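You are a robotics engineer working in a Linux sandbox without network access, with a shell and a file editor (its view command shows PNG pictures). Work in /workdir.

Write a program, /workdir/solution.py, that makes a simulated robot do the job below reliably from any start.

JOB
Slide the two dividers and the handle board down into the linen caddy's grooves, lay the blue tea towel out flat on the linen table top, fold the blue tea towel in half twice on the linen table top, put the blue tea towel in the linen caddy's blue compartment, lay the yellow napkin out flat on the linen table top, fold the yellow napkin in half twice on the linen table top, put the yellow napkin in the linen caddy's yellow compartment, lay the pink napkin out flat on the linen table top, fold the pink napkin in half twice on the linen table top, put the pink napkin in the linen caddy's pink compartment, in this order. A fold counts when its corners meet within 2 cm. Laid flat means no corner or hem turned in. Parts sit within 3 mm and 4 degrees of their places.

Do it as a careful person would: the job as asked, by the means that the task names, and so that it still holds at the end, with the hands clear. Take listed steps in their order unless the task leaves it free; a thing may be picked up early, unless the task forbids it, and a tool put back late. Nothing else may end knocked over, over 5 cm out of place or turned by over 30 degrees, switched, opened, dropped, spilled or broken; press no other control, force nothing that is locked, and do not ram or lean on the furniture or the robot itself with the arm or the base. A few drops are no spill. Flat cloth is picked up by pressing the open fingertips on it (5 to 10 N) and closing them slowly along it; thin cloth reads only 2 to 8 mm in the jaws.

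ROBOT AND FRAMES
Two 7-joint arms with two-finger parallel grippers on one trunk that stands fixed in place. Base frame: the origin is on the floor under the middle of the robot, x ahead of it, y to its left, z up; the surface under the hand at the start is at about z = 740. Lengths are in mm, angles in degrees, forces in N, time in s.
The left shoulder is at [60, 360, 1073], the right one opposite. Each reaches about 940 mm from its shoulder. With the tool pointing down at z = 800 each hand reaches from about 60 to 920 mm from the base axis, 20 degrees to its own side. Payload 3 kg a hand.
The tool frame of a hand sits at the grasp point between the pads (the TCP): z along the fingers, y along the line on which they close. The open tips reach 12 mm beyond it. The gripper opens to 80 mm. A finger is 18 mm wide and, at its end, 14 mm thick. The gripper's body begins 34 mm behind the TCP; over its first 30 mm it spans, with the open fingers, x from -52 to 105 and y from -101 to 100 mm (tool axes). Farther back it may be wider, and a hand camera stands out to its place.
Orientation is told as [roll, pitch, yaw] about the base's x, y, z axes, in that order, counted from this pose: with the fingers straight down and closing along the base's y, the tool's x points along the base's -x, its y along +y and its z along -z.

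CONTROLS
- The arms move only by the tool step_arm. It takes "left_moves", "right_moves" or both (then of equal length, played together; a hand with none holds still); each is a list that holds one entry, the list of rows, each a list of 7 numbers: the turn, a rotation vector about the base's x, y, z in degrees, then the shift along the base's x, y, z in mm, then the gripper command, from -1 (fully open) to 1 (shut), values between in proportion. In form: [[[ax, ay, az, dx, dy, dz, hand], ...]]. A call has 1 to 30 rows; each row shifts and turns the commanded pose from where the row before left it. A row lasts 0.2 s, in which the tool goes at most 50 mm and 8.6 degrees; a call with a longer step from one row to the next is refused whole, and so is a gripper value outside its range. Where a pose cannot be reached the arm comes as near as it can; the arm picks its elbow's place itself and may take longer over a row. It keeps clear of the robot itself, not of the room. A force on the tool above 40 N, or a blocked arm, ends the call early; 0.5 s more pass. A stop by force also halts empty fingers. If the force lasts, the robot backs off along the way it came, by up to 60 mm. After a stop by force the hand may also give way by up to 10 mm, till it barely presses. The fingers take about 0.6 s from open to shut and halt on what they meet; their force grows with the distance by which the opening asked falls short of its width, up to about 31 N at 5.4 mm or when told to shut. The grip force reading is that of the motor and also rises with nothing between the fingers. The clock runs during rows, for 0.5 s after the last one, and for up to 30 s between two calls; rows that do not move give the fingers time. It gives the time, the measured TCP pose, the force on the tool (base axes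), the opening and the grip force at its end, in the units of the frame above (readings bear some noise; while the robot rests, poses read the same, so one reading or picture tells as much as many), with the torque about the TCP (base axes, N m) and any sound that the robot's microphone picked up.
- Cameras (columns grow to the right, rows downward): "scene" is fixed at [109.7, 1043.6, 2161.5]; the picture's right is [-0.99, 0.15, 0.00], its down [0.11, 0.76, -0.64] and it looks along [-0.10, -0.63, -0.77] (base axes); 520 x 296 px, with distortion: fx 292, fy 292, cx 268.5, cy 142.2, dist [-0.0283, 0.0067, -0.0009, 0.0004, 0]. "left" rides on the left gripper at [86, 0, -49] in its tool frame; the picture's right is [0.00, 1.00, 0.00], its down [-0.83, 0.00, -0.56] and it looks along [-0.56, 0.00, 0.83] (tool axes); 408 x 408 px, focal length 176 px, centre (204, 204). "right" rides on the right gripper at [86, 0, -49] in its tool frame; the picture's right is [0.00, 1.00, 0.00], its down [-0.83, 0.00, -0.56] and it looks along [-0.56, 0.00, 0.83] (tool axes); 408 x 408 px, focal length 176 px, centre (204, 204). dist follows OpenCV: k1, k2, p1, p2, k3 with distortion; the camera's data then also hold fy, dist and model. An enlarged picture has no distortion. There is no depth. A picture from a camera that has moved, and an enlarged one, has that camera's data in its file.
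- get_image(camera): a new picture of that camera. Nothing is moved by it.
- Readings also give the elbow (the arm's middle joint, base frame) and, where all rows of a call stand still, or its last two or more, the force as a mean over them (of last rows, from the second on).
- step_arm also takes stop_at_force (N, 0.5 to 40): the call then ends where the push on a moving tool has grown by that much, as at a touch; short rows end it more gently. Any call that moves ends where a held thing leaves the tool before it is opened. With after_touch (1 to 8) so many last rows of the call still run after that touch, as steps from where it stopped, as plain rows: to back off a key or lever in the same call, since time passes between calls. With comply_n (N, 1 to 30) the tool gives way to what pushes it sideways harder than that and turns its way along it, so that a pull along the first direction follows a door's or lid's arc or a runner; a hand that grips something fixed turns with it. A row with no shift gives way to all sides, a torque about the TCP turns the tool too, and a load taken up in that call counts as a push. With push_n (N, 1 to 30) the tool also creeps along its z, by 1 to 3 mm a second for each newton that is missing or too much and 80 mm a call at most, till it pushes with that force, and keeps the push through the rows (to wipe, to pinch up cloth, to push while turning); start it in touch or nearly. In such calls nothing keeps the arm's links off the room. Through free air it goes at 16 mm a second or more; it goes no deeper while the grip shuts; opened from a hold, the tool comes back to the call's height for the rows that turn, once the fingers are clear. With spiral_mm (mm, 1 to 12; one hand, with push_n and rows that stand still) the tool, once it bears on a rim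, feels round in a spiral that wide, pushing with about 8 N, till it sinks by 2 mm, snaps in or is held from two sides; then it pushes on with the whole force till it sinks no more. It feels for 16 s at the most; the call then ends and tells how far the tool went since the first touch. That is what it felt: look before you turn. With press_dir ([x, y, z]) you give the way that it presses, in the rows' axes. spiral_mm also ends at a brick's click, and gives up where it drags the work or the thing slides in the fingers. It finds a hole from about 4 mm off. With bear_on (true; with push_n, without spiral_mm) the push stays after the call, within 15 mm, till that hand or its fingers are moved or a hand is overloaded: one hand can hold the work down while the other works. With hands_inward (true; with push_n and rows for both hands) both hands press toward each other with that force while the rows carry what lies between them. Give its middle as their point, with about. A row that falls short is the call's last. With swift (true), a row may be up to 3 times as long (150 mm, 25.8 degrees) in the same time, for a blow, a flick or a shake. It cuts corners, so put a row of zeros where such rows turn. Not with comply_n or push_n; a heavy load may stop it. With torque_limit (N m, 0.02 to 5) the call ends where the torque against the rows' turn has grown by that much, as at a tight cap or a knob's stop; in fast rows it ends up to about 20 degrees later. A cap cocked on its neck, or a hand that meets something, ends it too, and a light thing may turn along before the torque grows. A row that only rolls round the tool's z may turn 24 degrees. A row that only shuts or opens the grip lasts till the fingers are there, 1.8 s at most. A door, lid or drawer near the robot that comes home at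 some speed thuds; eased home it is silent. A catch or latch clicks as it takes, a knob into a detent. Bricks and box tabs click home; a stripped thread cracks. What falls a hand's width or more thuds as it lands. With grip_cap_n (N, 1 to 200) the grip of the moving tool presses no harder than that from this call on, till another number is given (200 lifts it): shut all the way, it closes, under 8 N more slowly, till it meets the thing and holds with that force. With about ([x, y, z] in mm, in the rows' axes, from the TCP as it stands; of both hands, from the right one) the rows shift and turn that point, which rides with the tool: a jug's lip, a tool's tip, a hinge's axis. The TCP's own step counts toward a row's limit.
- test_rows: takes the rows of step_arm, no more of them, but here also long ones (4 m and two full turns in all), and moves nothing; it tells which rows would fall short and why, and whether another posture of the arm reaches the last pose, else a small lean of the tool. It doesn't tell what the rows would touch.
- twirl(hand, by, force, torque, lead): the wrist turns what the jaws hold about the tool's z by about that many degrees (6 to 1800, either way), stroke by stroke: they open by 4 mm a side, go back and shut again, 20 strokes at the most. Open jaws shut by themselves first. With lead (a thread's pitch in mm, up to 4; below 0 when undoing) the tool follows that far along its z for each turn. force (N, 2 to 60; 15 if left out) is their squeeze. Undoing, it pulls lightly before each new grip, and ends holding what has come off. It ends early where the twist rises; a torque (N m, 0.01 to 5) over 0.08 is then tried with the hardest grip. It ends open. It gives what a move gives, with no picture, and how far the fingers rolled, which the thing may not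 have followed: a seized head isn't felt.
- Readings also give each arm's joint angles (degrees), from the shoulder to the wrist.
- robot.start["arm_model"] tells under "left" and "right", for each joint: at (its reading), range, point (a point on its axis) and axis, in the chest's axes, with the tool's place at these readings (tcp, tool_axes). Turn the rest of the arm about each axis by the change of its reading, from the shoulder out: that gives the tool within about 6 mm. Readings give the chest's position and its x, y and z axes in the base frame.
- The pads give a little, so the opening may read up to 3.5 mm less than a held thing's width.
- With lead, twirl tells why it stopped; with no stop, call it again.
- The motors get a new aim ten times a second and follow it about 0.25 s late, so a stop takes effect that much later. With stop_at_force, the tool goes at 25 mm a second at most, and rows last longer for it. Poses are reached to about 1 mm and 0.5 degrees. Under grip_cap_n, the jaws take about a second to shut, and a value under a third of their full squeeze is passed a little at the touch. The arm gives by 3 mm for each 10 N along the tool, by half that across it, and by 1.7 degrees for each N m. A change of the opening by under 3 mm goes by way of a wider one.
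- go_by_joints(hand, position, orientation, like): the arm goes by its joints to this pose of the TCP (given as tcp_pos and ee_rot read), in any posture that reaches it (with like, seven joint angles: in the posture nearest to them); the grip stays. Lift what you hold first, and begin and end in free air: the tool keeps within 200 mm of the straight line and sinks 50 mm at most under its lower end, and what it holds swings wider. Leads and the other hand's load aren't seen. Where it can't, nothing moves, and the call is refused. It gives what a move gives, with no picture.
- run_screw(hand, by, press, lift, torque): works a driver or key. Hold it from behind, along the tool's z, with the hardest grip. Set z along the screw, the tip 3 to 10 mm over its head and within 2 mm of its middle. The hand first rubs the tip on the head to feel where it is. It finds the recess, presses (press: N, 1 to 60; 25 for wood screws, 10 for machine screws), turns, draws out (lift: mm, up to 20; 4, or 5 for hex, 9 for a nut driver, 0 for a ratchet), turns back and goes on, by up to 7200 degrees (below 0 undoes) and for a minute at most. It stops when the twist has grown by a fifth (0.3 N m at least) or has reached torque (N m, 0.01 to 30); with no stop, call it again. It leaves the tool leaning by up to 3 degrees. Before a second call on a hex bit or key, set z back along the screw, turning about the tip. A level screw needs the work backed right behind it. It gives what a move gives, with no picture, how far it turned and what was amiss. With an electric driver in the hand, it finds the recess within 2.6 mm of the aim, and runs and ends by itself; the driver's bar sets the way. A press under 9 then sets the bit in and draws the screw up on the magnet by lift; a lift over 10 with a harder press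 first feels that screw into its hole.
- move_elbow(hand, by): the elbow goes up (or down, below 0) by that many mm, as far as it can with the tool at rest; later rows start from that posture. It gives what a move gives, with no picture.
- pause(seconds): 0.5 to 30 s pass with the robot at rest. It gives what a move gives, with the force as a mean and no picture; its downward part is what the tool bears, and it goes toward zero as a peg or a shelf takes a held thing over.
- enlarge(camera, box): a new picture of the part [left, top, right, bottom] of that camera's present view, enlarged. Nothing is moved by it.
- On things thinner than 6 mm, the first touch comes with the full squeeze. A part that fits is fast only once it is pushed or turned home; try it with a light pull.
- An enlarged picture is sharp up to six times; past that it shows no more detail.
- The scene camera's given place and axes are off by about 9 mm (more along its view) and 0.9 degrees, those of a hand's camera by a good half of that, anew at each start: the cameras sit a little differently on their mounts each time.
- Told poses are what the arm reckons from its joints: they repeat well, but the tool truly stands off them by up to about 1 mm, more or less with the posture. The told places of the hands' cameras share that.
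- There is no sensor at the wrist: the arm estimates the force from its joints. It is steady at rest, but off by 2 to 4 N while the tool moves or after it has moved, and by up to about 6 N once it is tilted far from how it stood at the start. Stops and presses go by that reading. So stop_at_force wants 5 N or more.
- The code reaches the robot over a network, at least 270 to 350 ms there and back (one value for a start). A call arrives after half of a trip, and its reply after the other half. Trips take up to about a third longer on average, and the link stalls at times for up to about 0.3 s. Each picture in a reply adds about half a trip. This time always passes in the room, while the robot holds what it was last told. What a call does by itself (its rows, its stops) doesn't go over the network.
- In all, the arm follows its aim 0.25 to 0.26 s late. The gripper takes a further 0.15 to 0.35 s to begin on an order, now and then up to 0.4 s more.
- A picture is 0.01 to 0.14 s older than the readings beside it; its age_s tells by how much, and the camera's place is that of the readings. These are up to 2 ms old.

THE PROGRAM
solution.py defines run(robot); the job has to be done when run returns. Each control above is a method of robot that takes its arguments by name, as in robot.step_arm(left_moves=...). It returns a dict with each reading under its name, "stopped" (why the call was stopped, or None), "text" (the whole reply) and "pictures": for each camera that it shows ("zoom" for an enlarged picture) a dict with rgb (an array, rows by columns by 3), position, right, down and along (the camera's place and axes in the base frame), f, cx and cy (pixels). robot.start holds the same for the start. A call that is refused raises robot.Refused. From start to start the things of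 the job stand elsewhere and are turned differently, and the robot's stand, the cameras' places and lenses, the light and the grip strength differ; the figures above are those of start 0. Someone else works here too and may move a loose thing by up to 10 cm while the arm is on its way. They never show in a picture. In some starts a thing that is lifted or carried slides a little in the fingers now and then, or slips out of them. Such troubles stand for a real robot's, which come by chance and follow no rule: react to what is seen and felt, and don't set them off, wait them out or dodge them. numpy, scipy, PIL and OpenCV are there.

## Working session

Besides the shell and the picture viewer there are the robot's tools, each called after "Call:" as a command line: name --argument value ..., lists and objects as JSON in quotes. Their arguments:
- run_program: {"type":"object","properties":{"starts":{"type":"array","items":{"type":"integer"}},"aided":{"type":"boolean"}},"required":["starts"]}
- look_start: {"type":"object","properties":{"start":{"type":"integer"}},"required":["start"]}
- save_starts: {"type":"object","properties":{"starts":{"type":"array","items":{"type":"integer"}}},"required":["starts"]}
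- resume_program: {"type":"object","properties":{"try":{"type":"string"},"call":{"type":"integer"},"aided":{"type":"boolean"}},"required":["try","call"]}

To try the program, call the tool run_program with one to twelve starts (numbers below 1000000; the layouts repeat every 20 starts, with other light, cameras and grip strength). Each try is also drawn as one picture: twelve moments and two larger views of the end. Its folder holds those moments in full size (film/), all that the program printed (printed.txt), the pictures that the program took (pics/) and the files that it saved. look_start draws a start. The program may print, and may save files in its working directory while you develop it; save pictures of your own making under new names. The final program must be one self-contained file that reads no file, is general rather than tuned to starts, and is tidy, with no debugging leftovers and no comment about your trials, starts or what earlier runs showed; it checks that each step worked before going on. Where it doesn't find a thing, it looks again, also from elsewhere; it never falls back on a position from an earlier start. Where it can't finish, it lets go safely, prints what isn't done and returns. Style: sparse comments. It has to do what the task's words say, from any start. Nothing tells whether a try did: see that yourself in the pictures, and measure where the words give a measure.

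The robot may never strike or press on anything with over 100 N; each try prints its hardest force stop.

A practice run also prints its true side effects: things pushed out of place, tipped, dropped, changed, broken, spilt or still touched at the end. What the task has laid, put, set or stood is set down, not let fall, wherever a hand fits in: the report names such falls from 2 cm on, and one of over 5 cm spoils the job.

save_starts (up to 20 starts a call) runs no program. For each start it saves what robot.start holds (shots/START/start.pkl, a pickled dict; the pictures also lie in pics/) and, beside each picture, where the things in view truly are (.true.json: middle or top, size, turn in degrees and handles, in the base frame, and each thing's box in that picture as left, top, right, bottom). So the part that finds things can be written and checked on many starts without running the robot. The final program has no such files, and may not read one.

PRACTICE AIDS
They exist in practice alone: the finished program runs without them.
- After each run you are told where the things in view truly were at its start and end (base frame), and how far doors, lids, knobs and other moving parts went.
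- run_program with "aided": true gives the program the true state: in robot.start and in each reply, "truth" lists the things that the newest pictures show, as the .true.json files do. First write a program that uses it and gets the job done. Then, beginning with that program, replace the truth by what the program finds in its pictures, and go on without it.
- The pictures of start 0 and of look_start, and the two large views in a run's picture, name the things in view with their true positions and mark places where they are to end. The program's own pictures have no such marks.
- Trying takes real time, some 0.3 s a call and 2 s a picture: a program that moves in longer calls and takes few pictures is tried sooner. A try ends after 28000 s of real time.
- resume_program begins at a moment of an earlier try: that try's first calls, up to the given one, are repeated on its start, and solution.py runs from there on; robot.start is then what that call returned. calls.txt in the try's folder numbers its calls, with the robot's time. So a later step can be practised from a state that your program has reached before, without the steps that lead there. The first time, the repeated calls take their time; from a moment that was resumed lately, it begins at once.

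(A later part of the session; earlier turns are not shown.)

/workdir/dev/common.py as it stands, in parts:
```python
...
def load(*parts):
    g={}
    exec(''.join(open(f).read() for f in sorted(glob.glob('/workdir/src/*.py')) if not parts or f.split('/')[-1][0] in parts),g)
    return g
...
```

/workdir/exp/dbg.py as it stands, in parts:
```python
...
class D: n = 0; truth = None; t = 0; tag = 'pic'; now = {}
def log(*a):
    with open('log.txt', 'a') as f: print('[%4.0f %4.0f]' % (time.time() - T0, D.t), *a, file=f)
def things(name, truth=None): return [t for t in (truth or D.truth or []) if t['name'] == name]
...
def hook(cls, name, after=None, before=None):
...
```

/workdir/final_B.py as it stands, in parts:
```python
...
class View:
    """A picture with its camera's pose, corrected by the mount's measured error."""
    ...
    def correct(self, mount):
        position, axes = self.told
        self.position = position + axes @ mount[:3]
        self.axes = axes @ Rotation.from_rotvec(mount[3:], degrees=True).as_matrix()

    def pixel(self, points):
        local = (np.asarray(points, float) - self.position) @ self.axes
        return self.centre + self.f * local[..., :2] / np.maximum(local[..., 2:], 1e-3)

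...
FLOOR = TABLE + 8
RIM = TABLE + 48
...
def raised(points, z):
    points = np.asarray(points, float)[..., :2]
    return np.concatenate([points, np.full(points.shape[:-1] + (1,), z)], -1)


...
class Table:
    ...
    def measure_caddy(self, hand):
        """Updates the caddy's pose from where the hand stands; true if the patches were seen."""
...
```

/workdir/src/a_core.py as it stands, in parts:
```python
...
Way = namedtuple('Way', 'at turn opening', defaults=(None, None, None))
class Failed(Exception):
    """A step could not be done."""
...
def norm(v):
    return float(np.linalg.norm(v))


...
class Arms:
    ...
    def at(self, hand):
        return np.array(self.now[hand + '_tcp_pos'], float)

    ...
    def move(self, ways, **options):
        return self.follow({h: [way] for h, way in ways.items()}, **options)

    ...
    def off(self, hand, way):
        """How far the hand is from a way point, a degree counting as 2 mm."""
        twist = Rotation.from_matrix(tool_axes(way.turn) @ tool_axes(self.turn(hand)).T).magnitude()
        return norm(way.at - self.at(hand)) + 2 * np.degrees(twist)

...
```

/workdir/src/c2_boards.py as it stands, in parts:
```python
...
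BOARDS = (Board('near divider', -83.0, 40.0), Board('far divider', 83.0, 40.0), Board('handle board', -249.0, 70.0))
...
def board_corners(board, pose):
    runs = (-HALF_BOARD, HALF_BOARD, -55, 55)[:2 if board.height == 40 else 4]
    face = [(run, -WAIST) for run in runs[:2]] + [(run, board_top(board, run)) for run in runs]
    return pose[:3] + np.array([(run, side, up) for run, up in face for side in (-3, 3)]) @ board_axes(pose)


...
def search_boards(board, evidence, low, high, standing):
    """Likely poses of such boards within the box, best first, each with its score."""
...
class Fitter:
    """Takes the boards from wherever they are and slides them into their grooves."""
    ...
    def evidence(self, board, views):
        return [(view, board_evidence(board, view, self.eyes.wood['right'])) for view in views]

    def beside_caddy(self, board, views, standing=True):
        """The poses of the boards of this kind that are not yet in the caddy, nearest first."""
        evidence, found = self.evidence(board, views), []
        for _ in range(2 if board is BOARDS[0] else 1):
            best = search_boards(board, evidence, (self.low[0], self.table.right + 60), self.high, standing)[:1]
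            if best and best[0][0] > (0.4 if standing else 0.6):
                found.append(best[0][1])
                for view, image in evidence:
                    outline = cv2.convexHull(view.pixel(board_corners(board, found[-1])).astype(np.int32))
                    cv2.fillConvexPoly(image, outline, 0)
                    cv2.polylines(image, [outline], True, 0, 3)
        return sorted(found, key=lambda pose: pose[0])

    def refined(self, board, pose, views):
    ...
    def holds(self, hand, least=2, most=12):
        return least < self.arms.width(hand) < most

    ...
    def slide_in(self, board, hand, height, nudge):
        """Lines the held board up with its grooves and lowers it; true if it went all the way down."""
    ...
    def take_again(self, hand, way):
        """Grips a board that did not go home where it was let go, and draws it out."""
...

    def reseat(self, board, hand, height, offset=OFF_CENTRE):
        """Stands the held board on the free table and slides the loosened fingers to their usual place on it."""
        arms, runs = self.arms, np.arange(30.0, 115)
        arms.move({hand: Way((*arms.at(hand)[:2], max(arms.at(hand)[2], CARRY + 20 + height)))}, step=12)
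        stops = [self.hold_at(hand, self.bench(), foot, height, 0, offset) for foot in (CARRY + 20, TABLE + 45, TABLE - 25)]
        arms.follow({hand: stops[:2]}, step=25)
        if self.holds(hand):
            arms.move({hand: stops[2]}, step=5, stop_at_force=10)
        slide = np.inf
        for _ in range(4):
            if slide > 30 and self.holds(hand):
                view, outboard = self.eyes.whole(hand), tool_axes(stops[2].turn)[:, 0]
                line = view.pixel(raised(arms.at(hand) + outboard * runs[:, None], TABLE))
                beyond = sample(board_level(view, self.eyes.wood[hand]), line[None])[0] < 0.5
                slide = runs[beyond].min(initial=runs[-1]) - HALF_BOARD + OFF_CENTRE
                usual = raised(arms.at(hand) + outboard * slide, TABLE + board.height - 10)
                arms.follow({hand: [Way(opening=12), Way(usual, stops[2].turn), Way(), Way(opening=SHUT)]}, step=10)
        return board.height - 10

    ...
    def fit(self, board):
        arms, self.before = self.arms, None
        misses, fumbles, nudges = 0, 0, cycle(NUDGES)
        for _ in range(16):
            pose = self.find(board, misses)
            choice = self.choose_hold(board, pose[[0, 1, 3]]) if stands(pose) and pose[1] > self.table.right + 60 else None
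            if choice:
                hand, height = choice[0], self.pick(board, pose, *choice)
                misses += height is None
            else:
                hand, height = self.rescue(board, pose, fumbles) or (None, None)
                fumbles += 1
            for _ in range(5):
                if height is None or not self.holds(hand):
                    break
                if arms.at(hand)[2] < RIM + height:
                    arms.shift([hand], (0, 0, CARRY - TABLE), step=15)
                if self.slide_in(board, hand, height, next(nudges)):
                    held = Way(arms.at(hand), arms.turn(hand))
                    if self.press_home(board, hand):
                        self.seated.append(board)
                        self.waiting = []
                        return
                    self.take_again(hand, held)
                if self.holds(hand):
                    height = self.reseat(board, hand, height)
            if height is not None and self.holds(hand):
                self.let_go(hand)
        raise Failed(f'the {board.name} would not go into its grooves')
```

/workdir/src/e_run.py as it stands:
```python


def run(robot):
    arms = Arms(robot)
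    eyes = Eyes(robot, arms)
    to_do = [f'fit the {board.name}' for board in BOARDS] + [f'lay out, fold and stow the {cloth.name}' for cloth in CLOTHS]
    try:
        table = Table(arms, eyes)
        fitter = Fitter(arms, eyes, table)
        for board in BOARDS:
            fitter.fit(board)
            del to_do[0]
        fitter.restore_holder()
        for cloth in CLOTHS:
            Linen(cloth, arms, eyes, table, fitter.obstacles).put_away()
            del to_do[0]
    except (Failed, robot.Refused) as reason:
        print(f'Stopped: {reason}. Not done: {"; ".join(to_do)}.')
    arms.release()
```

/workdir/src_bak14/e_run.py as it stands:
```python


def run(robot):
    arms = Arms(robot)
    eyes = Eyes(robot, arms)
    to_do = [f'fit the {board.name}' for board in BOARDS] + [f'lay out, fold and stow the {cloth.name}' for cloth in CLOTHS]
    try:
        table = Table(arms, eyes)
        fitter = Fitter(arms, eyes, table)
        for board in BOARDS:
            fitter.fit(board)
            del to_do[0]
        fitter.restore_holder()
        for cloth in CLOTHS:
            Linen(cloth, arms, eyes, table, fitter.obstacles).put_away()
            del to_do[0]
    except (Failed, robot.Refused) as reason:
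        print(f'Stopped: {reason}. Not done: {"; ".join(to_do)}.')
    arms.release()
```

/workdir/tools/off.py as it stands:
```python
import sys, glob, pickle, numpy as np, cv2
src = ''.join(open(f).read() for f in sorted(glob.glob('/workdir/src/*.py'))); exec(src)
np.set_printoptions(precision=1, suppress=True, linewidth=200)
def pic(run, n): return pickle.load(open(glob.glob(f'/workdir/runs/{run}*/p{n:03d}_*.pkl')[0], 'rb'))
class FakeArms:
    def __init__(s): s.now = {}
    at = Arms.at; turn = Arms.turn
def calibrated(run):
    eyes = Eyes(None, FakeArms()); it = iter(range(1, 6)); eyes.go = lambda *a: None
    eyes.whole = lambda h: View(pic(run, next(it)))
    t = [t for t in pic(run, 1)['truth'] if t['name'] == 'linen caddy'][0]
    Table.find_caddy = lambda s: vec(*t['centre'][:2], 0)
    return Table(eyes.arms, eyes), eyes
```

View /tmp/a.png

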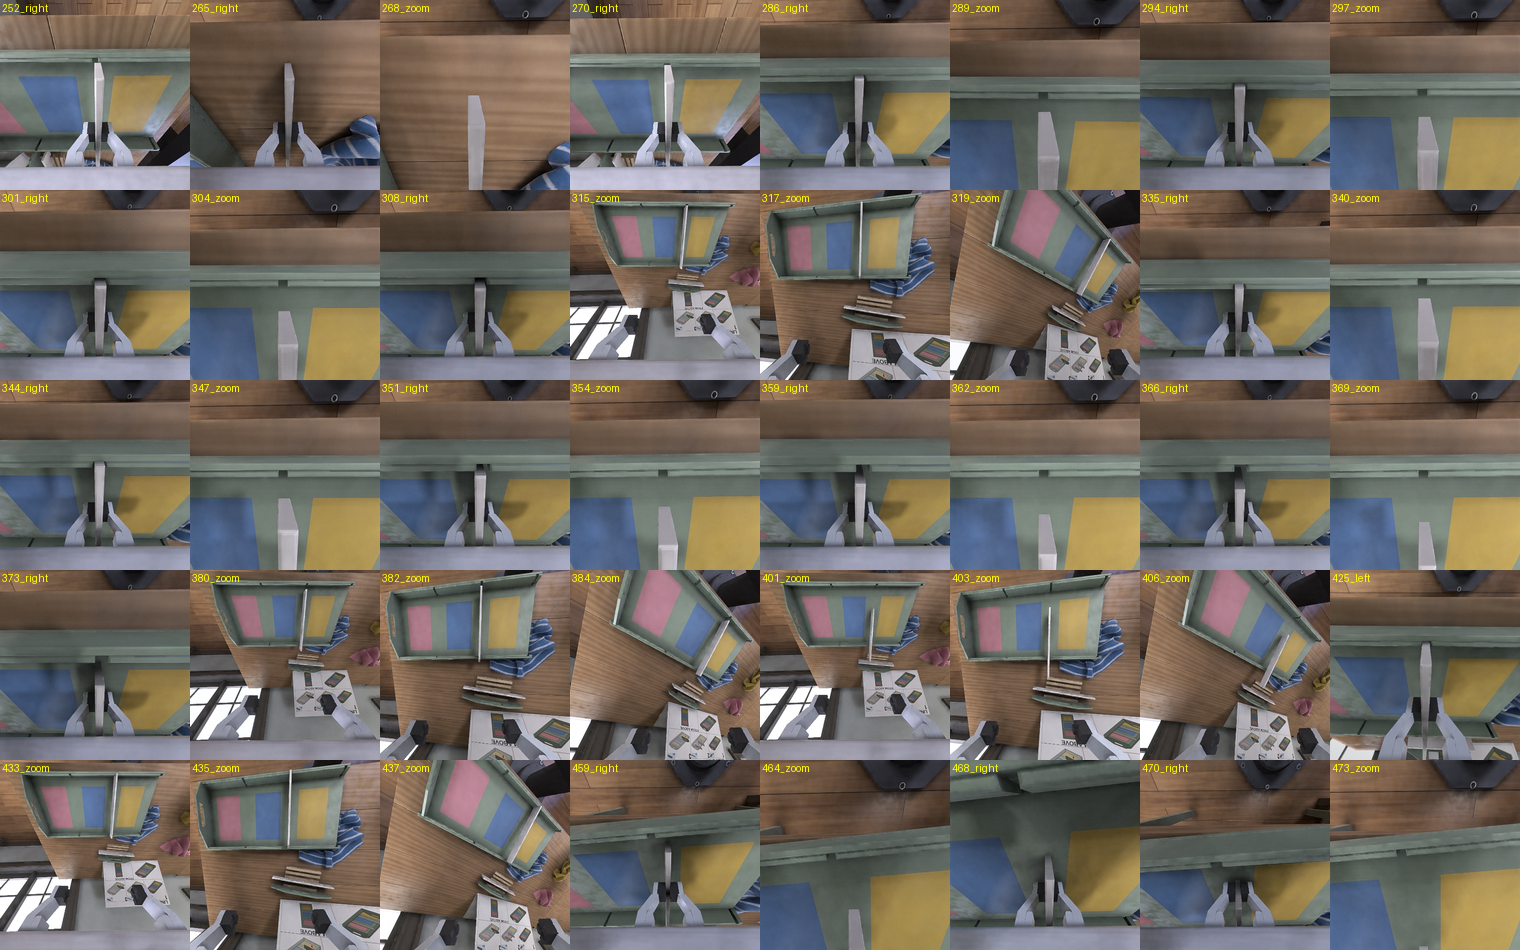

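View /tmp/c.png

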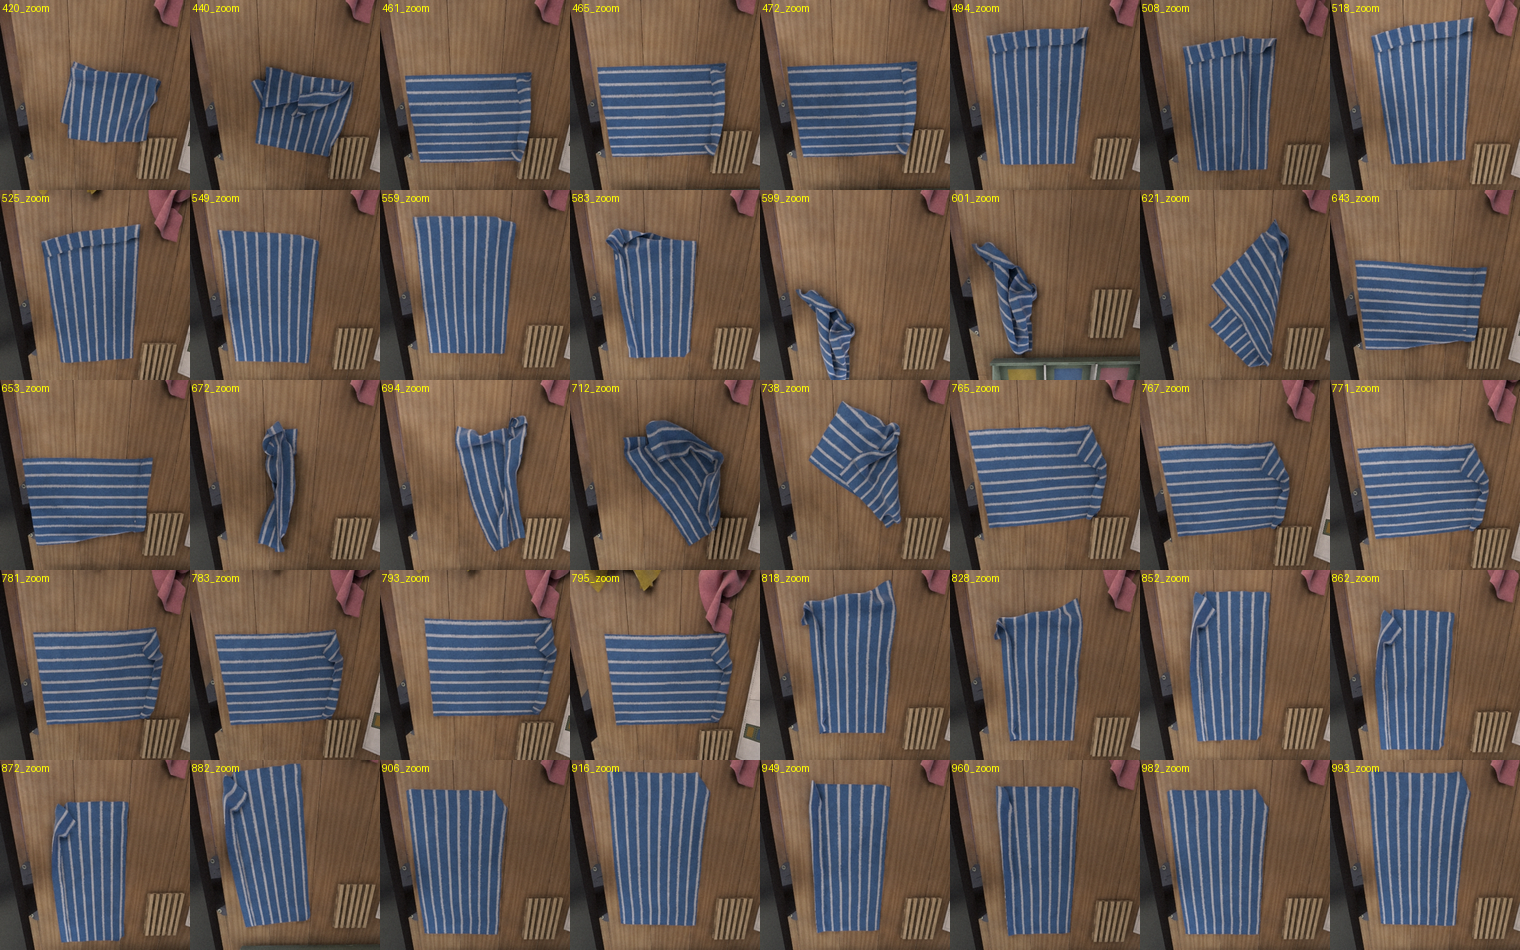

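```bash
cd /workdir; python3 - <<'E'
p='src/c2_boards.py'; s=open(p).read()
def rep(a,b):
    global s
    assert s.count(a)==1,(a,s.count(a)); s=s.replace(a,b)
rep('''        evidence, found = self.evidence(board, views), []
        for _ in range(2 if board is BOARDS[0] else 1):
            best = search_boards(board, evidence, (self.low[0], self.table.right + 60), self.high, standing)[:1]
            if best and best[0][0] > (0.4 if standing else 0.6):
                found.append(best[0][1])
                for view, image in evidence:
                    outline = cv2.convexHull(view.pixel(board_corners(board, found[-1])).astype(np.int32))
''','''        evidence, found = self.evidence(board, views), []
        # The leaflet's pale panels resemble upright boards, so the strip at its foot is searched last.
        limits = (self.high - (60 if board.height == 40 else 25, 0), self.high) if standing else (self.high,)
        for _ in range(2 if board is BOARDS[0] else 1):
            searches = (search_boards(board, evidence, (self.low[0], self.table.right + 60), high, standing) for high in limits)
            pose = next((best[0][1] for best in searches if best and best[0][0] > (0.4 if standing else 0.6)), None)
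            if pose is not None:
                found.append(pose)
                for view, image in evidence:
                    outline = cv2.convexHull(view.pixel(board_corners(board, pose)).astype(np.int32))
''')
rep('''    def reseat(self, board''','''    def wedged(self, hand, height):
        """Draws a held board up out of the caddy; if the caddy comes along, sets it down again and gives true."""
        arms, start, caddy = self.arms, self.arms.at(hand), self.table.caddy
        if not self.holds(hand) or start[2] > RIM + height - 3:
            return False
        arms.move({hand: Way(raised(start, RIM + 10 + height))}, step=8, rest=1)
        if not self.holds(hand) or self.table.measure_caddy(hand) and norm((self.table.caddy - caddy)[:2]) < 12:
            return False
        self.table.caddy = caddy
        arms.move({hand: Way(raised(start, FLOOR + height - 3))}, step=5, stop_at_force=14)
        return True

    def reseat(self, board''')
rep('''                if self.slide_in(board, hand, height, next(nudges)):
''','''                if self.slide_in(board, hand, height, next(nudges)) or self.wedged(hand, height):
''')
rep('''                    self.take_again(hand, held)
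''','''                    self.take_again(hand, held)
                    if self.wedged(hand, height):
                        raise Failed(f'the {board.name} is wedged in its grooves')
''')
open(p,'w').write(s)
p='src/e_run.py'; s=open(p).read(); rep("except (Failed, robot.Refused) as","except (Failed, robot.Refused, ValueError, cv2.error) as"); open(p,'w').write(s)
E
grep -n "^def search_boards" -A32 src/c2_boards.py; cat > /tmp/u.py <<'E'
exec(open('/workdir/tools/off.py').read())
import time
for run in sys.argv[1:]:
    T,e=calibrated(run); F=Fitter(e.arms,e,T)
    P=[pickle.load(open(f,'rb')) for f in sorted(glob.glob(f'/workdir/runs/{run}/p*.pkl'))]
    idx=[i for i in range(5,len(P)-2) if all(p['position'][2]>1150 for p in P[i:i+3])][:4]
    for i in idx:
        tr=[t for t in P[i]['truth'] if ('div' in t['name'] or 'handle' in t['name']) and t['centre'][1]>T.right+30]
        views=[View(p) for p in P[i:i+3]]; [v.correct(e.mount['right']) for v in views]
        nd=sum('div' in t['name'] for t in tr); out=[]
        for b in ([BOARDS[2-nd]] if nd else [])+[BOARDS[2]]:
            out+=[(b.name[:3],p[:2].round().tolist()) for p in F.beside_caddy(b,views)]
        print(run[-4:],i,round(T.front),out,'true',sorted(t['centre'][:2] for t in tr),flush=True)
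E
(timeout 100 python3 /tmp/u.py 074_start1000 074_start1006 074_start1029 & timeout 100 python3 /tmp/u.py 074_start1020 074_start1026 074_start1039; wait) 2>&1 | tail -30
```

```text
95:def search_boards(board, evidence, low, high, standing):
96-    """Likely poses of such boards within the box, best first, each with its score."""
97-    random = np.random.default_rng(0)
98-    heights = [IN_HOLDER + 36] if standing else np.arange(TABLE + 4, RIM + 45, 6)
99-    cells = np.stack(np.meshgrid(np.arange(low[0], high[0], 3), np.arange(low[1], high[1], 3), heights), -1)
100-    cells = cells.reshape(len(cells), -1, 3)
101-    support = np.mean([np.nan_to_num(sample(image, view.pixel(cells)), nan=0.3) for view, image in evidence], 0)
102-    cells = cells[support > min(0.7, 0.75 * support.max())]
103-    if len(cells) < 10:
104-        return []
105-    first, second = cells[random.integers(len(cells), size=(2, 200000))]
106-    span = np.linalg.norm(second - first, axis=1)
107-    first, second, span = (a[(span > 60) & (span < 235)][:6000] for a in (first, second, span))
108-    if not len(span):
109-        return []
110-    way = (second - first) / span[:, None]
111-    poses = np.c_[(first + second) / 2 + way * ((HALF_BOARD - span / 2) * random.uniform(-1, 1, len(span)))[:, None],
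112-                  np.degrees(np.arctan2(way[:, 1], way[:, 0])), -np.degrees(np.arcsin(way[:, 2])),
113-                  random.choice((-90, -45, 0, 0, 45, 90), len(span))]
114-    spread = vec(1, 1, 1, 0.6, 0.6, 3)
115-    if standing:
116-        poses[:, [2, 4, 5]] = IN_HOLDER + WAIST, 0, 0
117-        spread *= (1, 1, 0, 1, 0, 0)
118-
119-    def rated(poses):
120-        along_it, _, up = board_axes(poses)
121-        lowest = poses[:, 2] - HALF_BOARD * np.abs(along_it[:, 2]) - WAIST * np.abs(up[:, 2])
122-        outside = (poses[:, :2] < low) | (poses[:, :2] > high)
123-        return board_scores(board, poses, evidence) - 0.02 * np.maximum(TABLE - lowest, 0) - outside.any(1)
124-
125-    poses = poses[np.argsort(-rated(poses))[:120]]
126-    for turn, size in enumerate(np.geomspace(6, 0.5, 36)):
127-        steps = random.normal(size=(len(poses), 24, 6)) * spread * size * (random.random((len(poses), 24, 6)) < 0.5)
1000 5 378 [('nea', [735.0, -21.0]), ('nea', [775.0, -25.0]), ('han', [811.0, -16.0])] true [[733.0, -17.0], [771.0, -17.0], [809.0, -18.0]]
1020 5 378 [('nea', [733.0, -13.0]), ('nea', [771.0, -14.0]), ('han', [809.0, -15.0])] true [[733.0, -16.0], [771.0, -17.0], [809.0, -18.0]]
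1000 11 378 [('far', [775.0, -23.0]), ('han', [813.0, -14.0])] true [[771.0, -17.0], [809.0, -18.0]]
1020 11 378 [('far', [771.0, -15.0]), ('han', [809.0, -16.0])] true [[771.0, -17.0], [809.0, -18.0]]
1000 12 378 [('far', [775.0, -24.0]), ('han', [813.0, -15.0])] true [[771.0, -17.0], [809.0, -18.0]]
1020 15 378 [('far', [771.0, -15.0]), ('han', [809.0, -18.0])] true [[771.0, -17.0], [809.0, -18.0]]
1020 21 378 [('han', [810.0, -17.0])] true [[809.0, -18.0]]
1000 13 378 [('far', [772.0, -16.0]), ('han', [811.0, -16.0])] true [[771.0, -17.0], [809.0, -18.0]]
1026 5 329 [('nea', [694.0, -184.0]), ('nea', [733.0, -188.0]), ('han', [770.0, -194.0])] true [[695.0, -184.0], [732.0, -190.0], [770.0, -195.0]]
1026 11 329 [('far', [731.0, -189.0]), ('han', [770.0, -195.0])] true [[732.0, -190.0], [770.0, -195.0]]
1026 17 329 [('han', [774.0, -192.0])] true [[773.0, -196.0]]
1006 5 329 [('nea', [693.0, -182.0]), ('nea', [732.0, -187.0]), ('han', [769.0, -195.0])] true [[695.0, -185.0], [732.0, -190.0], [770.0, -196.0]]
1039 5 332 [('nea', [698.0, -171.0]), ('nea', [736.0, -181.0]), ('han', [773.0, -191.0])] true [[697.0, -171.0], [734.0, -181.0], [771.0, -191.0]]
1006 11 329 [('far', [731.0, -189.0]), ('han', [769.0, -195.0])] true [[732.0, -190.0], [770.0, -195.0]]
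1006 17 329 [('han', [772.0, -194.0])] true [[773.0, -196.0]]
1039 11 332 [('far', [734.0, -185.0]), ('han', [773.0, -190.0])] true [[734.0, -181.0], [771.0, -191.0]]
1039 15 332 [('far', [733.0, -187.0])] true [[734.0, -181.0], [776.0, -193.0]]
1029 6 229 [('nea', [596.0, 32.0]), ('nea', [635.0, 33.0]), ('han', [672.0, 34.0])] true [[595.0, 29.0], [633.0, 30.0], [671.0, 31.0]]
1039 19 332 [('far', [733.0, -186.0]), ('han', [781.0, -191.0])] true [[734.0, -181.0], [775.0, -195.0]]
1029 15 229 [('far', [634.0, 32.0]), ('han', [672.0, 31.0])] true [[634.0, 30.0], [672.0, 31.0]]
```

```bash
cd /workdir; ls; cat tools/b.sh tools/build.sh; cat exp/k8.py; wc -l src/*; grep -n "TIME_LIMIT" src/*
```

```text
__pycache__
dev
exp
final_B.py
pics
runs
shots
solution.py
src
src_bak14
start0
tools
view
#!/bin/sh
cd /workdir; cat src/*.py exp/dbg.py "$@" > solution.py; python3 -m py_compile solution.py
#!/bin/sh
# build.sh [experiment file]: the sources, plus the debug hooks and an experiment if given
cd /workdir
if [ -n "$1" ]; then cat src/*.py exp/dbg.py "$1" > solution.py; else cat src/*.py > solution.py; fi
python3 -m py_compile solution.py

def tb(board): return things('white divider' if board.height == 40 else 'caddy handle board')
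hook(Fitter, 'find', lambda s, r, *a: log('find', r.round())); hook(Fitter, 'rescue', None, lambda s, b, p, k: log('rescue', b.name, p.round()))
hook(Fitter, 'choose_hold', lambda s, r, *a: log(' hold', r)); hook(Arms, 'unwind', None, lambda s, h: log(' unwind', h, s.now[h + '_joint angles']))
_can = Arms.can
def can(s, ways, step=1e6, swing=30.0):
    rows, _ = s.rows(ways, step, 1, swing)
    t = s.robot.test_rows(**{h + '_moves': [rows[h][:30]] for h in rows})['text']
    if 'fall short' in t and D.k == 0: log('  cannot', t[:330].replace(chr(10), ' '))
    return 'fall short' not in t
Arms.can = can
def on_thread(s, b, entry):
    h = 'right' if s.holds('right') else 'left'; c = things('linen caddy'); t = min(tb(b), key=lambda t: norm(np.subtract(t['centre'], s.arms.at(h))), default=None)
    if not (c and t): return
    c = c[0]; cp = vec(*c['centre'][:2], c['yaw'] + 90); g = placed(cp, (b.groove, 0)); A = tool_axes(entry.turn)
    err = np.array(t['centre'][:2]) + (entry.at - s.arms.at(h))[:2] - g
    log(' aim', b.name, 'along %.1f across %.1f yaw %.1f' % (err @ A[:2, 0], err @ A[:2, 1], wrap(t['yaw'] + entry.turn[2] - s.arms.turn(h)[2] - c['yaw'], 0, 180)), 'tilt', t['tilt'], 'caddy err', (s.table.caddy - cp).round(1), 'grip', D.grip)
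hook(Fitter, 'threading', None, on_thread); hook(Fitter, 'in_hand', lambda s, r, *a: setattr(D, 'grip', r))
def on_in(s, r, b, h, height, n):
    log('IN' if r else 'NOT IN', n, s.arms.width(h), 'z', round(s.arms.at(h)[2] - height - 740), s.arms.force(h))
    if D.t > 255: raise Failed('too long')
hook(Fitter, 'slide_in', on_in); hook(Fitter, 'press_home', lambda s, r, *a: log(' home', r))
def late(*a):
    if D.t > 255: raise Failed('too long')
hook(Fitter, 'find', None, late)
def run(robot):
    robot = Spy(robot); D.k = layout(robot); log('layout', D.k)
    a = Arms(robot); e = Eyes(robot, a)
    try:
        T = Table(a, e); log('mount', e.mount['right']); F = Fitter(a, e, T); [F.fit(b) for b in BOARDS]
    except Failed as f: log('FAILED', f)
    except Exception:
        import traceback; log(traceback.format_exc()[-700:])
    log('END')
   228 src/a_core.py
   248 src/b_view.py
   174 src/c1_caddy.py
   590 src/c2_boards.py
   753 src/d_cloth.py
    19 src/e_run.py
  2012 total
src/d_cloth.py:15:TIME_LIMIT = 2900.0
src/d_cloth.py:491:        while self.arms.now['time_s'] < TIME_LIMIT:
```

```bash
cd /workdir; diff <(cat final_B.py) <(bash -c 'cat src/*.py') | head -300
```

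```text
3c3
< from itertools import islice, product
---
> from itertools import cycle, islice, product
663a664,665
> # How far the aim is shifted along and across a board in one attempt after another.
> NUDGES = ((0, 0), (2.5, 0), (1, 3), (1, -3), (-2.5, 0), (4.5, 0), (0, 0), (-1.5, 3), (-1.5, -3))
830a833,834
>         # The leaflet's pale panels resemble upright boards, so the strip at its foot is searched last.
>         limits = (self.high - (60 if board.height == 40 else 25, 0), self.high) if standing else (self.high,)
832,834c836,839
<             best = search_boards(board, evidence, (self.low[0], self.table.right + 60), self.high, standing)[:1]
<             if best and best[0][0] > (0.4 if standing else 0.6):
<                 found.append(best[0][1])
---
>             searches = (search_boards(board, evidence, (self.low[0], self.table.right + 60), high, standing) for high in limits)
>             pose = next((best[0][1] for best in searches if best and best[0][0] > (0.4 if standing else 0.6)), None)
>             if pose is not None:
>                 found.append(pose)
836c841
<                     outline = cv2.convexHull(view.pixel(board_corners(board, found[-1])).astype(np.int32))
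---
>                     outline = cv2.convexHull(view.pixel(board_corners(board, pose)).astype(np.int32))
919c924
<         for lean in (0, 4, 8, 12):
---
>         for afresh, lean in product((False, True), (0, 4, 8, 12)):
920a926,927
>                 if afresh and not lean:
>                     self.arms.unwind(hand)
992c999
<     def slide_in(self, board, hand, height):
---
>     def slide_in(self, board, hand, height, nudge):
1002a1010
>         entry = entry._replace(at=entry.at + tool_axes(entry.turn)[:, :2] @ nudge)
1032a1041,1052
>     def wedged(self, hand, height):
>         """Draws a held board up out of the caddy; if the caddy comes along, sets it down again and gives true."""
>         arms, start, caddy = self.arms, self.arms.at(hand), self.table.caddy
>         if not self.holds(hand) or start[2] > RIM + height - 3:
>             return False
>         arms.move({hand: Way(raised(start, RIM + 10 + height))}, step=8, rest=1)
>         if not self.holds(hand) or self.table.measure_caddy(hand) and norm((self.table.caddy - caddy)[:2]) < 12:
>             return False
>         self.table.caddy = caddy
>         arms.move({hand: Way(raised(start, FLOOR + height - 3))}, step=5, stop_at_force=14)
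>         return True
> 
1061c1081
<         flat, grips = through * np.sign(through[2]), []
---
>         flat, grips = through * np.copysign(1, through[2]), []
1192c1212
<         misses = fumbles = 0
---
>         misses, fumbles, nudges = 0, 0, cycle(NUDGES)
1207c1227
<                 if self.slide_in(board, hand, height):
---
>                 if self.slide_in(board, hand, height, next(nudges)) or self.wedged(hand, height):
1213a1234,1235
>                     if self.wedged(hand, height):
>                         raise Failed(f'the {board.name} is wedged in its grooves')
1988c2010
<     except (Failed, robot.Refused) as reason:
---
>     except (Failed, robot.Refused, ValueError, cv2.error) as reason:
```

```bash
cd /workdir; sed -n 330,420p src/c2_boards.py; sed -n 530,590p src/c2_boards.py; cat src/e_run.py; cat exp/dbg.py
```

```text
        return Way(vec(*place[:2], foot + WAIST) - tool_axes(turn) @ (grip[:3] * (1, -1, -1)), turn)

    def threading(self, board, entry):
        """Way points that feed the far end of the board into its groove, and then the end under the camera."""
        outboard, sideways, _ = tool_axes(entry.turn).T
        middle = raised(self.groove(board), RIM)

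        def way(out, near, far):
            (near_aside, near_up), (far_aside, far_up) = near, far
            tilt, swing = np.degrees(vec(near_up - far_up, near_aside - far_aside) / (2 * HALF_BOARD))
            turn = leaning(entry.turn, outboard, tilt) - (0, 0, swing)
            shift = outboard * out + sideways * (near_aside + far_aside) / 2 + (0, 0, (near_up + far_up) / 2)
            return Way(middle + shift + tool_axes(turn) @ tool_axes(entry.turn).T @ (entry.at - middle), turn)

        parts = np.linspace(0, 1, 45)
        sweep = 3 * np.sin(6 * np.pi * parts) * np.minimum(1, 4 - 4 * parts)
        return ([way(1, (aside, 12 - 7 * part), (aside, 3 - 10 * part)) for part, aside in zip(parts, sweep)]
                + [way(max(-3.5, 1 - 30 * part), (aside, 5 - 16 * part), (0, -7 - 3 * part)) for part, aside in zip(parts, sweep)])

    def slide_in(self, board, hand, height, nudge):
        """Lines the held board up with its grooves and lowers it; true if it went all the way down."""
        arms, grip = self.arms, self.in_hand(board, hand, height)
        if grip is None or abs(grip[4]) > 4:
            return False
        high, low = (self.above_groove(board, hand, grip, foot) for foot in (CARRY, RIM + 10))
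        inland = vec(max(0, self.table.front + 140 - high.at[0]), 0, 0)
        arms.follow({hand: [Way(high.at + inland, high.turn), Way(low.at + inland * 0.6 + (0, 0, 4)), low]}, step=25)
        if not self.holds(hand) or not self.table.measure_caddy(hand):
            return False
        entry = self.above_groove(board, hand, grip, RIM)
        entry = entry._replace(at=entry.at + tool_axes(entry.turn)[:, :2] @ nudge)
        ways = self.threading(board, entry)
        arms.settle(hand, ways[0], 1.0)
        aim = entry.at - 1.5 * tool_axes(entry.turn)[:, 0]
        if not arms.follow({hand: ways + [Way(aim - (0, 0, 14), entry.turn)]}, stop_at_force=18):
            arms.move({hand: Way(aim - (0, 0, 50), entry.turn)}, step=5, stop_at_force=8)
        return self.holds(hand) and arms.at(hand)[2] - entry.at[2] < FLOOR - RIM + 7

    def press_home(self, board, hand):
        """Lets go and presses on the board's top; true if that is where it belongs at both ends."""
        arms, top = self.arms, FLOOR + board.height + TIP
        arms.follow({hand: [Way(opening=26), Way((*arms.at(hand)[:2], top + 20))]}, step=15)
        spots, heights = placed(self.groove(board), [(45, 0), (-45, 0), (0, 0)]), []
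        in_reach = [spot for spot in spots if arms.can({hand: [Way((*spot, top + 15)), Way((*spot, top - 8))]})]
        for spot in in_reach[:2] or [arms.at(hand)[:2]]:
            arms.move({hand: Way((*spot, top + 15), None, SHUT)}, step=25, rest=2)
            arms.move({hand: Way((*spot, top - 8))}, step=4, stop_at_force=7)
            heights.append(arms.at(hand)[2] - top)
            arms.shift([hand], (0, 0, 15))
        arms.rise(TABLE + 150)
        return np.abs(heights).max() < 3.5

    def take_again(self, hand, way):
        """Grips a board that did not go home where it was let go, and draws it out."""
        arms = self.arms
        arms.move({hand: Way(way.at + (0, 0, 50), way.turn, 34)}, step=25, rest=1)
        arms.move({hand: way}, step=8, stop_at_force=7)
        arms.grip([hand], SHUT)
        if not self.holds(hand):
            self.let_go(hand)

    def wedged(self, hand, height):
        """Draws a held board up out of the caddy; if the caddy comes along, sets it down again and gives true."""
        arms, start, caddy = self.arms, self.arms.at(hand), self.table.caddy
        if not self.holds(hand) or start[2] > RIM + height - 3:
            return False
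        arms.move({hand: Way(raised(start, RIM + 10 + height))}, step=8, rest=1)
        if not self.holds(hand) or self.table.measure_caddy(hand) and norm((self.table.caddy - caddy)[:2]) < 12:
            return False
        self.table.caddy = caddy
        arms.move({hand: Way(raised(start, FLOOR + height - 3))}, step=5, stop_at_force=14)
        return True

    def reseat(self, board, hand, height, offset=OFF_CENTRE):
        """Stands the held board on the free table and slides the loosened fingers to their usual place on it."""
        arms, runs = self.arms, np.arange(30.0, 115)
        arms.move({hand: Way((*arms.at(hand)[:2], max(arms.at(hand)[2], CARRY + 20 + height)))}, step=12)
        stops = [self.hold_at(hand, self.bench(), foot, height, 0, offset) for foot in (CARRY + 20, TABLE + 45, TABLE - 25)]
        arms.follow({hand: stops[:2]}, step=25)
        if self.holds(hand):
            arms.move({hand: stops[2]}, step=5, stop_at_force=10)
        slide = np.inf
        for _ in range(4):
            if slide > 30 and self.holds(hand):
                view, outboard = self.eyes.whole(hand), tool_axes(stops[2].turn)[:, 0]
                line = view.pixel(raised(arms.at(hand) + outboard * runs[:, None], TABLE))
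                beyond = sample(board_level(view, self.eyes.wood[hand]), line[None])[0] < 0.5
                slide = runs[beyond].min(initial=runs[-1]) - HALF_BOARD + OFF_CENTRE
                usual = raised(arms.at(hand) + outboard * slide, TABLE + board.height - 10)
                arms.follow({hand: [Way(opening=12), Way(usual, stops[2].turn), Way(), Way(opening=SHUT)]}, step=10)
        return board.height - 10

    def hand_over(self, board, giver, offset, upward):
        """Passes a board held flat to the other hand, which takes its top edge; gives that grip's offset, or None."""
        arms, taker, side = self.arms, OTHER[giver], SIDE[giver]
        taken = max(OFF_CENTRE, 110 - offset)
        up = vec(0, -side, 1) / np.sqrt(2)
        for upward in (upward, -upward)[:2 if board.height == 40 else 1]:
            yaws = (0, 180 * side) if upward == -side else (-180 * side, 0)
            turns = [leaning(vec(0, 0, yaw), (0, toward), 45) for yaw, toward in zip(yaws, (-side, side))]
            (give_x, _, give_z), (take_x, _, take_z) = (tool_axes(turn).T for turn in turns)
            for x, y in ((150, 0), (190, 0), (150, 80), (150, -80), (110, 0), (230, 0)):
                middle = vec(self.table.front + x, max(y, self.table.right + 60), TABLE + 170)
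                give = Way(middle + give_x * offset + up * (board_top(board, offset) - WAIST) / 2 - give_z * 8, turns[0])
                take = Way(middle + take_x * taken + up * (board_top(board, taken) - 8), turns[1], 40)
                ready = Way(take.at - take_z * 90, take.turn, 40)
                away = Way(give.at - give_z * 70)
                if arms.can({giver: [give, Way(), away], taker: [ready, take, Way()]}):
                    arms.rise(TABLE + 170)
                    arms.move({giver: give, taker: ready}, step=30)
                    if self.holds(giver, 30, 76) and not arms.move({taker: take}, step=8, stop_at_force=8):
                        arms.grip([taker], SHUT)
                    if not self.holds(taker):
                        arms.follow({taker: [Way(opening=40), ready]})
                        arms.move({taker: arms.make_room(taker, self.bench()[1])})
                        return None
                    arms.follow({giver: [Way(opening=80), away]}, step=15)
                    arms.move({giver: arms.make_room(giver, self.bench()[1])})
                    return taken
        return None

    def fit(self, board):
        arms, self.before = self.arms, None
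        misses, fumbles, nudges = 0, 0, cycle(NUDGES)
        for _ in range(16):
            pose = self.find(board, misses)
            choice = self.choose_hold(board, pose[[0, 1, 3]]) if stands(pose) and pose[1] > self.table.right + 60 else None
            if choice:
                hand, height = choice[0], self.pick(board, pose, *choice)
                misses += height is None
            else:
                hand, height = self.rescue(board, pose, fumbles) or (None, None)
                fumbles += 1
            for _ in range(5):
                if height is None or not self.holds(hand):
                    break
                if arms.at(hand)[2] < RIM + height:
                    arms.shift([hand], (0, 0, CARRY - TABLE), step=15)
                if self.slide_in(board, hand, height, next(nudges)) or self.wedged(hand, height):
                    held = Way(arms.at(hand), arms.turn(hand))
                    if self.press_home(board, hand):
                        self.seated.append(board)
                        self.waiting = []
                        return
                    self.take_again(hand, held)
                    if self.wedged(hand, height):
                        raise Failed(f'the {board.name} is wedged in its grooves')
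                if self.holds(hand):
                    height = self.reseat(board, hand, height)
            if height is not None and self.holds(hand):
                self.let_go(hand)
        raise Failed(f'the {board.name} would not go into its grooves')


def run(robot):
    arms = Arms(robot)
    eyes = Eyes(robot, arms)
    to_do = [f'fit the {board.name}' for board in BOARDS] + [f'lay out, fold and stow the {cloth.name}' for cloth in CLOTHS]
    try:
        table = Table(arms, eyes)
        fitter = Fitter(arms, eyes, table)
        for board in BOARDS:
            fitter.fit(board)
            del to_do[0]
        fitter.restore_holder()
        for cloth in CLOTHS:
            Linen(cloth, arms, eyes, table, fitter.obstacles).put_away()
            del to_do[0]
    except (Failed, robot.Refused, ValueError, cv2.error) as reason:
        print(f'Stopped: {reason}. Not done: {"; ".join(to_do)}.')
    arms.release()


import time, pickle
np.set_printoptions(precision=1, suppress=True, linewidth=200)
T0 = time.time()
class D: n = 0; truth = None; t = 0; tag = 'pic'; now = {}
def log(*a):
    with open('log.txt', 'a') as f: print('[%4.0f %4.0f]' % (time.time() - T0, D.t), *a, file=f)
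def things(name, truth=None): return [t for t in (truth or D.truth or []) if t['name'] == name]
def cs(name):
    t = things(name)
    if not t: return None
    C = np.array(t[0]['own_corners'])
    return f"{C.astype(int).tolist()} o={t[0]['lies_open']} top={t[0]['top_z']:.0f}".replace(', ', ',')
def sides(name):
    t = things(name)
    if not t: return None
    C = np.array(t[0]['own_corners']); return np.linalg.norm(C - np.roll(C, -1, 0), axis=1).astype(int).tolist()
class Spy:
    def __init__(s, robot):
        s.robot = robot; s.start = robot.start; s.Refused = robot.Refused; D.truth = robot.start.get('truth'); D.now = dict(robot.start)
    def __getattr__(s, name):
        def call(**k):
            r = getattr(s.robot, name)(**k)
            if r.get('truth'): D.truth = r['truth']
            if 'time_s' in r and 'left_tcp_pos' in r: D.t = r['time_s']; D.now.update(r)
            if name != 'test_rows':
                if r.get('stopped') and 'stop_at_force' not in k: log('STOP', r['stopped'][:90], list(k), [(D.now[h + '_tcp_pos'], D.now[h + '_force']) for h in HANDS] if 'limit' in r['stopped'] else '')
                for l in r['text'].split('\n'):
                    if 'out of reach' in l: log('REACH', l[:5], l[l.find('('):][:130], D.now[l.split()[0] + '_tcp_pos'])
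            for cam, p in (r.get('pictures') or {}).items():
                D.n += 1; n = 'p%03d_%s' % (D.n, D.tag)
                pickle.dump({**p, 'truth': r.get('truth'), 'hand': k.get('camera'), 'state': {a: v for a, v in D.now.items() if a not in ('pictures', 'text', 'truth', 'arm_model')}}, open(n + '.pkl', 'wb'))
            return r
        return call
def draw(plan, sh, name=None, marks=(), text=''):
    im = np.clip(plan.rgb * 1.2, 0, 255).astype(np.uint8)[..., ::-1].copy()
    P = lambda p: tuple(int(round(v)) for v in (np.array(p[:2]) - plan.low)[::-1])
    if sh is not None:
        for c in sh.corners:
            if c.quality > .15:
                cv2.circle(im, P(c.at), 3, (0, 0, 255), -1); cv2.putText(im, '%d' % min(9, c.quality * 10), P(c.at - c.inward * 16), 0, .6, (255, 255, 255), 2)
    for t in things(name):
        for c in t['own_corners']: cv2.drawMarker(im, P(c), (255, 255, 0), cv2.MARKER_TILTED_CROSS, 12, 2)
    for m in marks: cv2.circle(im, P(m), 11, (0, 255, 0), 2)
    cv2.putText(im, text, (4, 22), 0, .7, (255, 255, 255), 2)
    cv2.imwrite('v%03d.png' % D.n, im)
LAY = [[809.0, -18.0], [721.0, -40.0], [761.0, -163.0], [770.0, -61.0], [771.0, -183.0], [824.0, -4.0], [770.0, -195.0], [811.0, -50.0], [787.0, -100.0], [671.0, 31.0], [865.0, -122.0], [824.0, -167.0], [809.0, -129.0], [785.0, 75.0], [813.0, -46.0], [720.0, -61.0], [817.0, -20.0], [832.0, -146.0], [768.0, 90.0], [771.0, -191.0]]
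def layout(robot):
    c = things('caddy handle board', robot.start['truth'])[0]['centre'][:2]
    return int(np.argmin(np.linalg.norm(np.array(LAY) - c, axis=1)))
NAMES = ['blue tea towel', 'yellow napkin', 'pink napkin']
def hook(cls, name, after=None, before=None):
    f = getattr(cls, name)
    def g(self, *a, **k):
        if before: before(self, *a)
        r = f(self, *a, **k)
        if after:
            o = after(self, r, *a)
            if o is not None: return o
        return r
    setattr(cls, name, g)
def tag(t):
    def f(*a): D.tag = t
    return f
def boards(): return [(t['centre'], t['yaw'], t['tilt']) for t in D.truth or [] if 'board' in t['name'] or 'div' in t['name']]
```

```bash
cd /workdir; cp exp/k8.py exp/k9.py; python3 - <<'E'
s=open('/workdir/exp/k9.py').read()
s=s.replace("def late(*a):","""D.forced = set()
def force_miss(s, r, b, h, height, n):
    key = len(s.seated)
    if r and key not in D.forced and key == D.k % 2:
        D.forced.add(key); log(' FORCED MISS'); return False
hook(Fitter, 'slide_in', force_miss)
def on_wedged(s, r, h, height):
    c = things('linen caddy')
    log(' wedged', r, 'z', round(s.arms.at(h)[2] - height - 740), 'holds', s.holds(h), 'caddy', s.table.caddy.round(1), c and (c[0]['centre'], c[0]['yaw']))
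hook(Fitter, 'wedged', on_wedged)
def late(*a):""").replace('D.t > 255','D.t > 215')
open('/workdir/exp/k9.py','w').write(s)
E
tools/b.sh exp/k9.py
```

```text
(no output)
```

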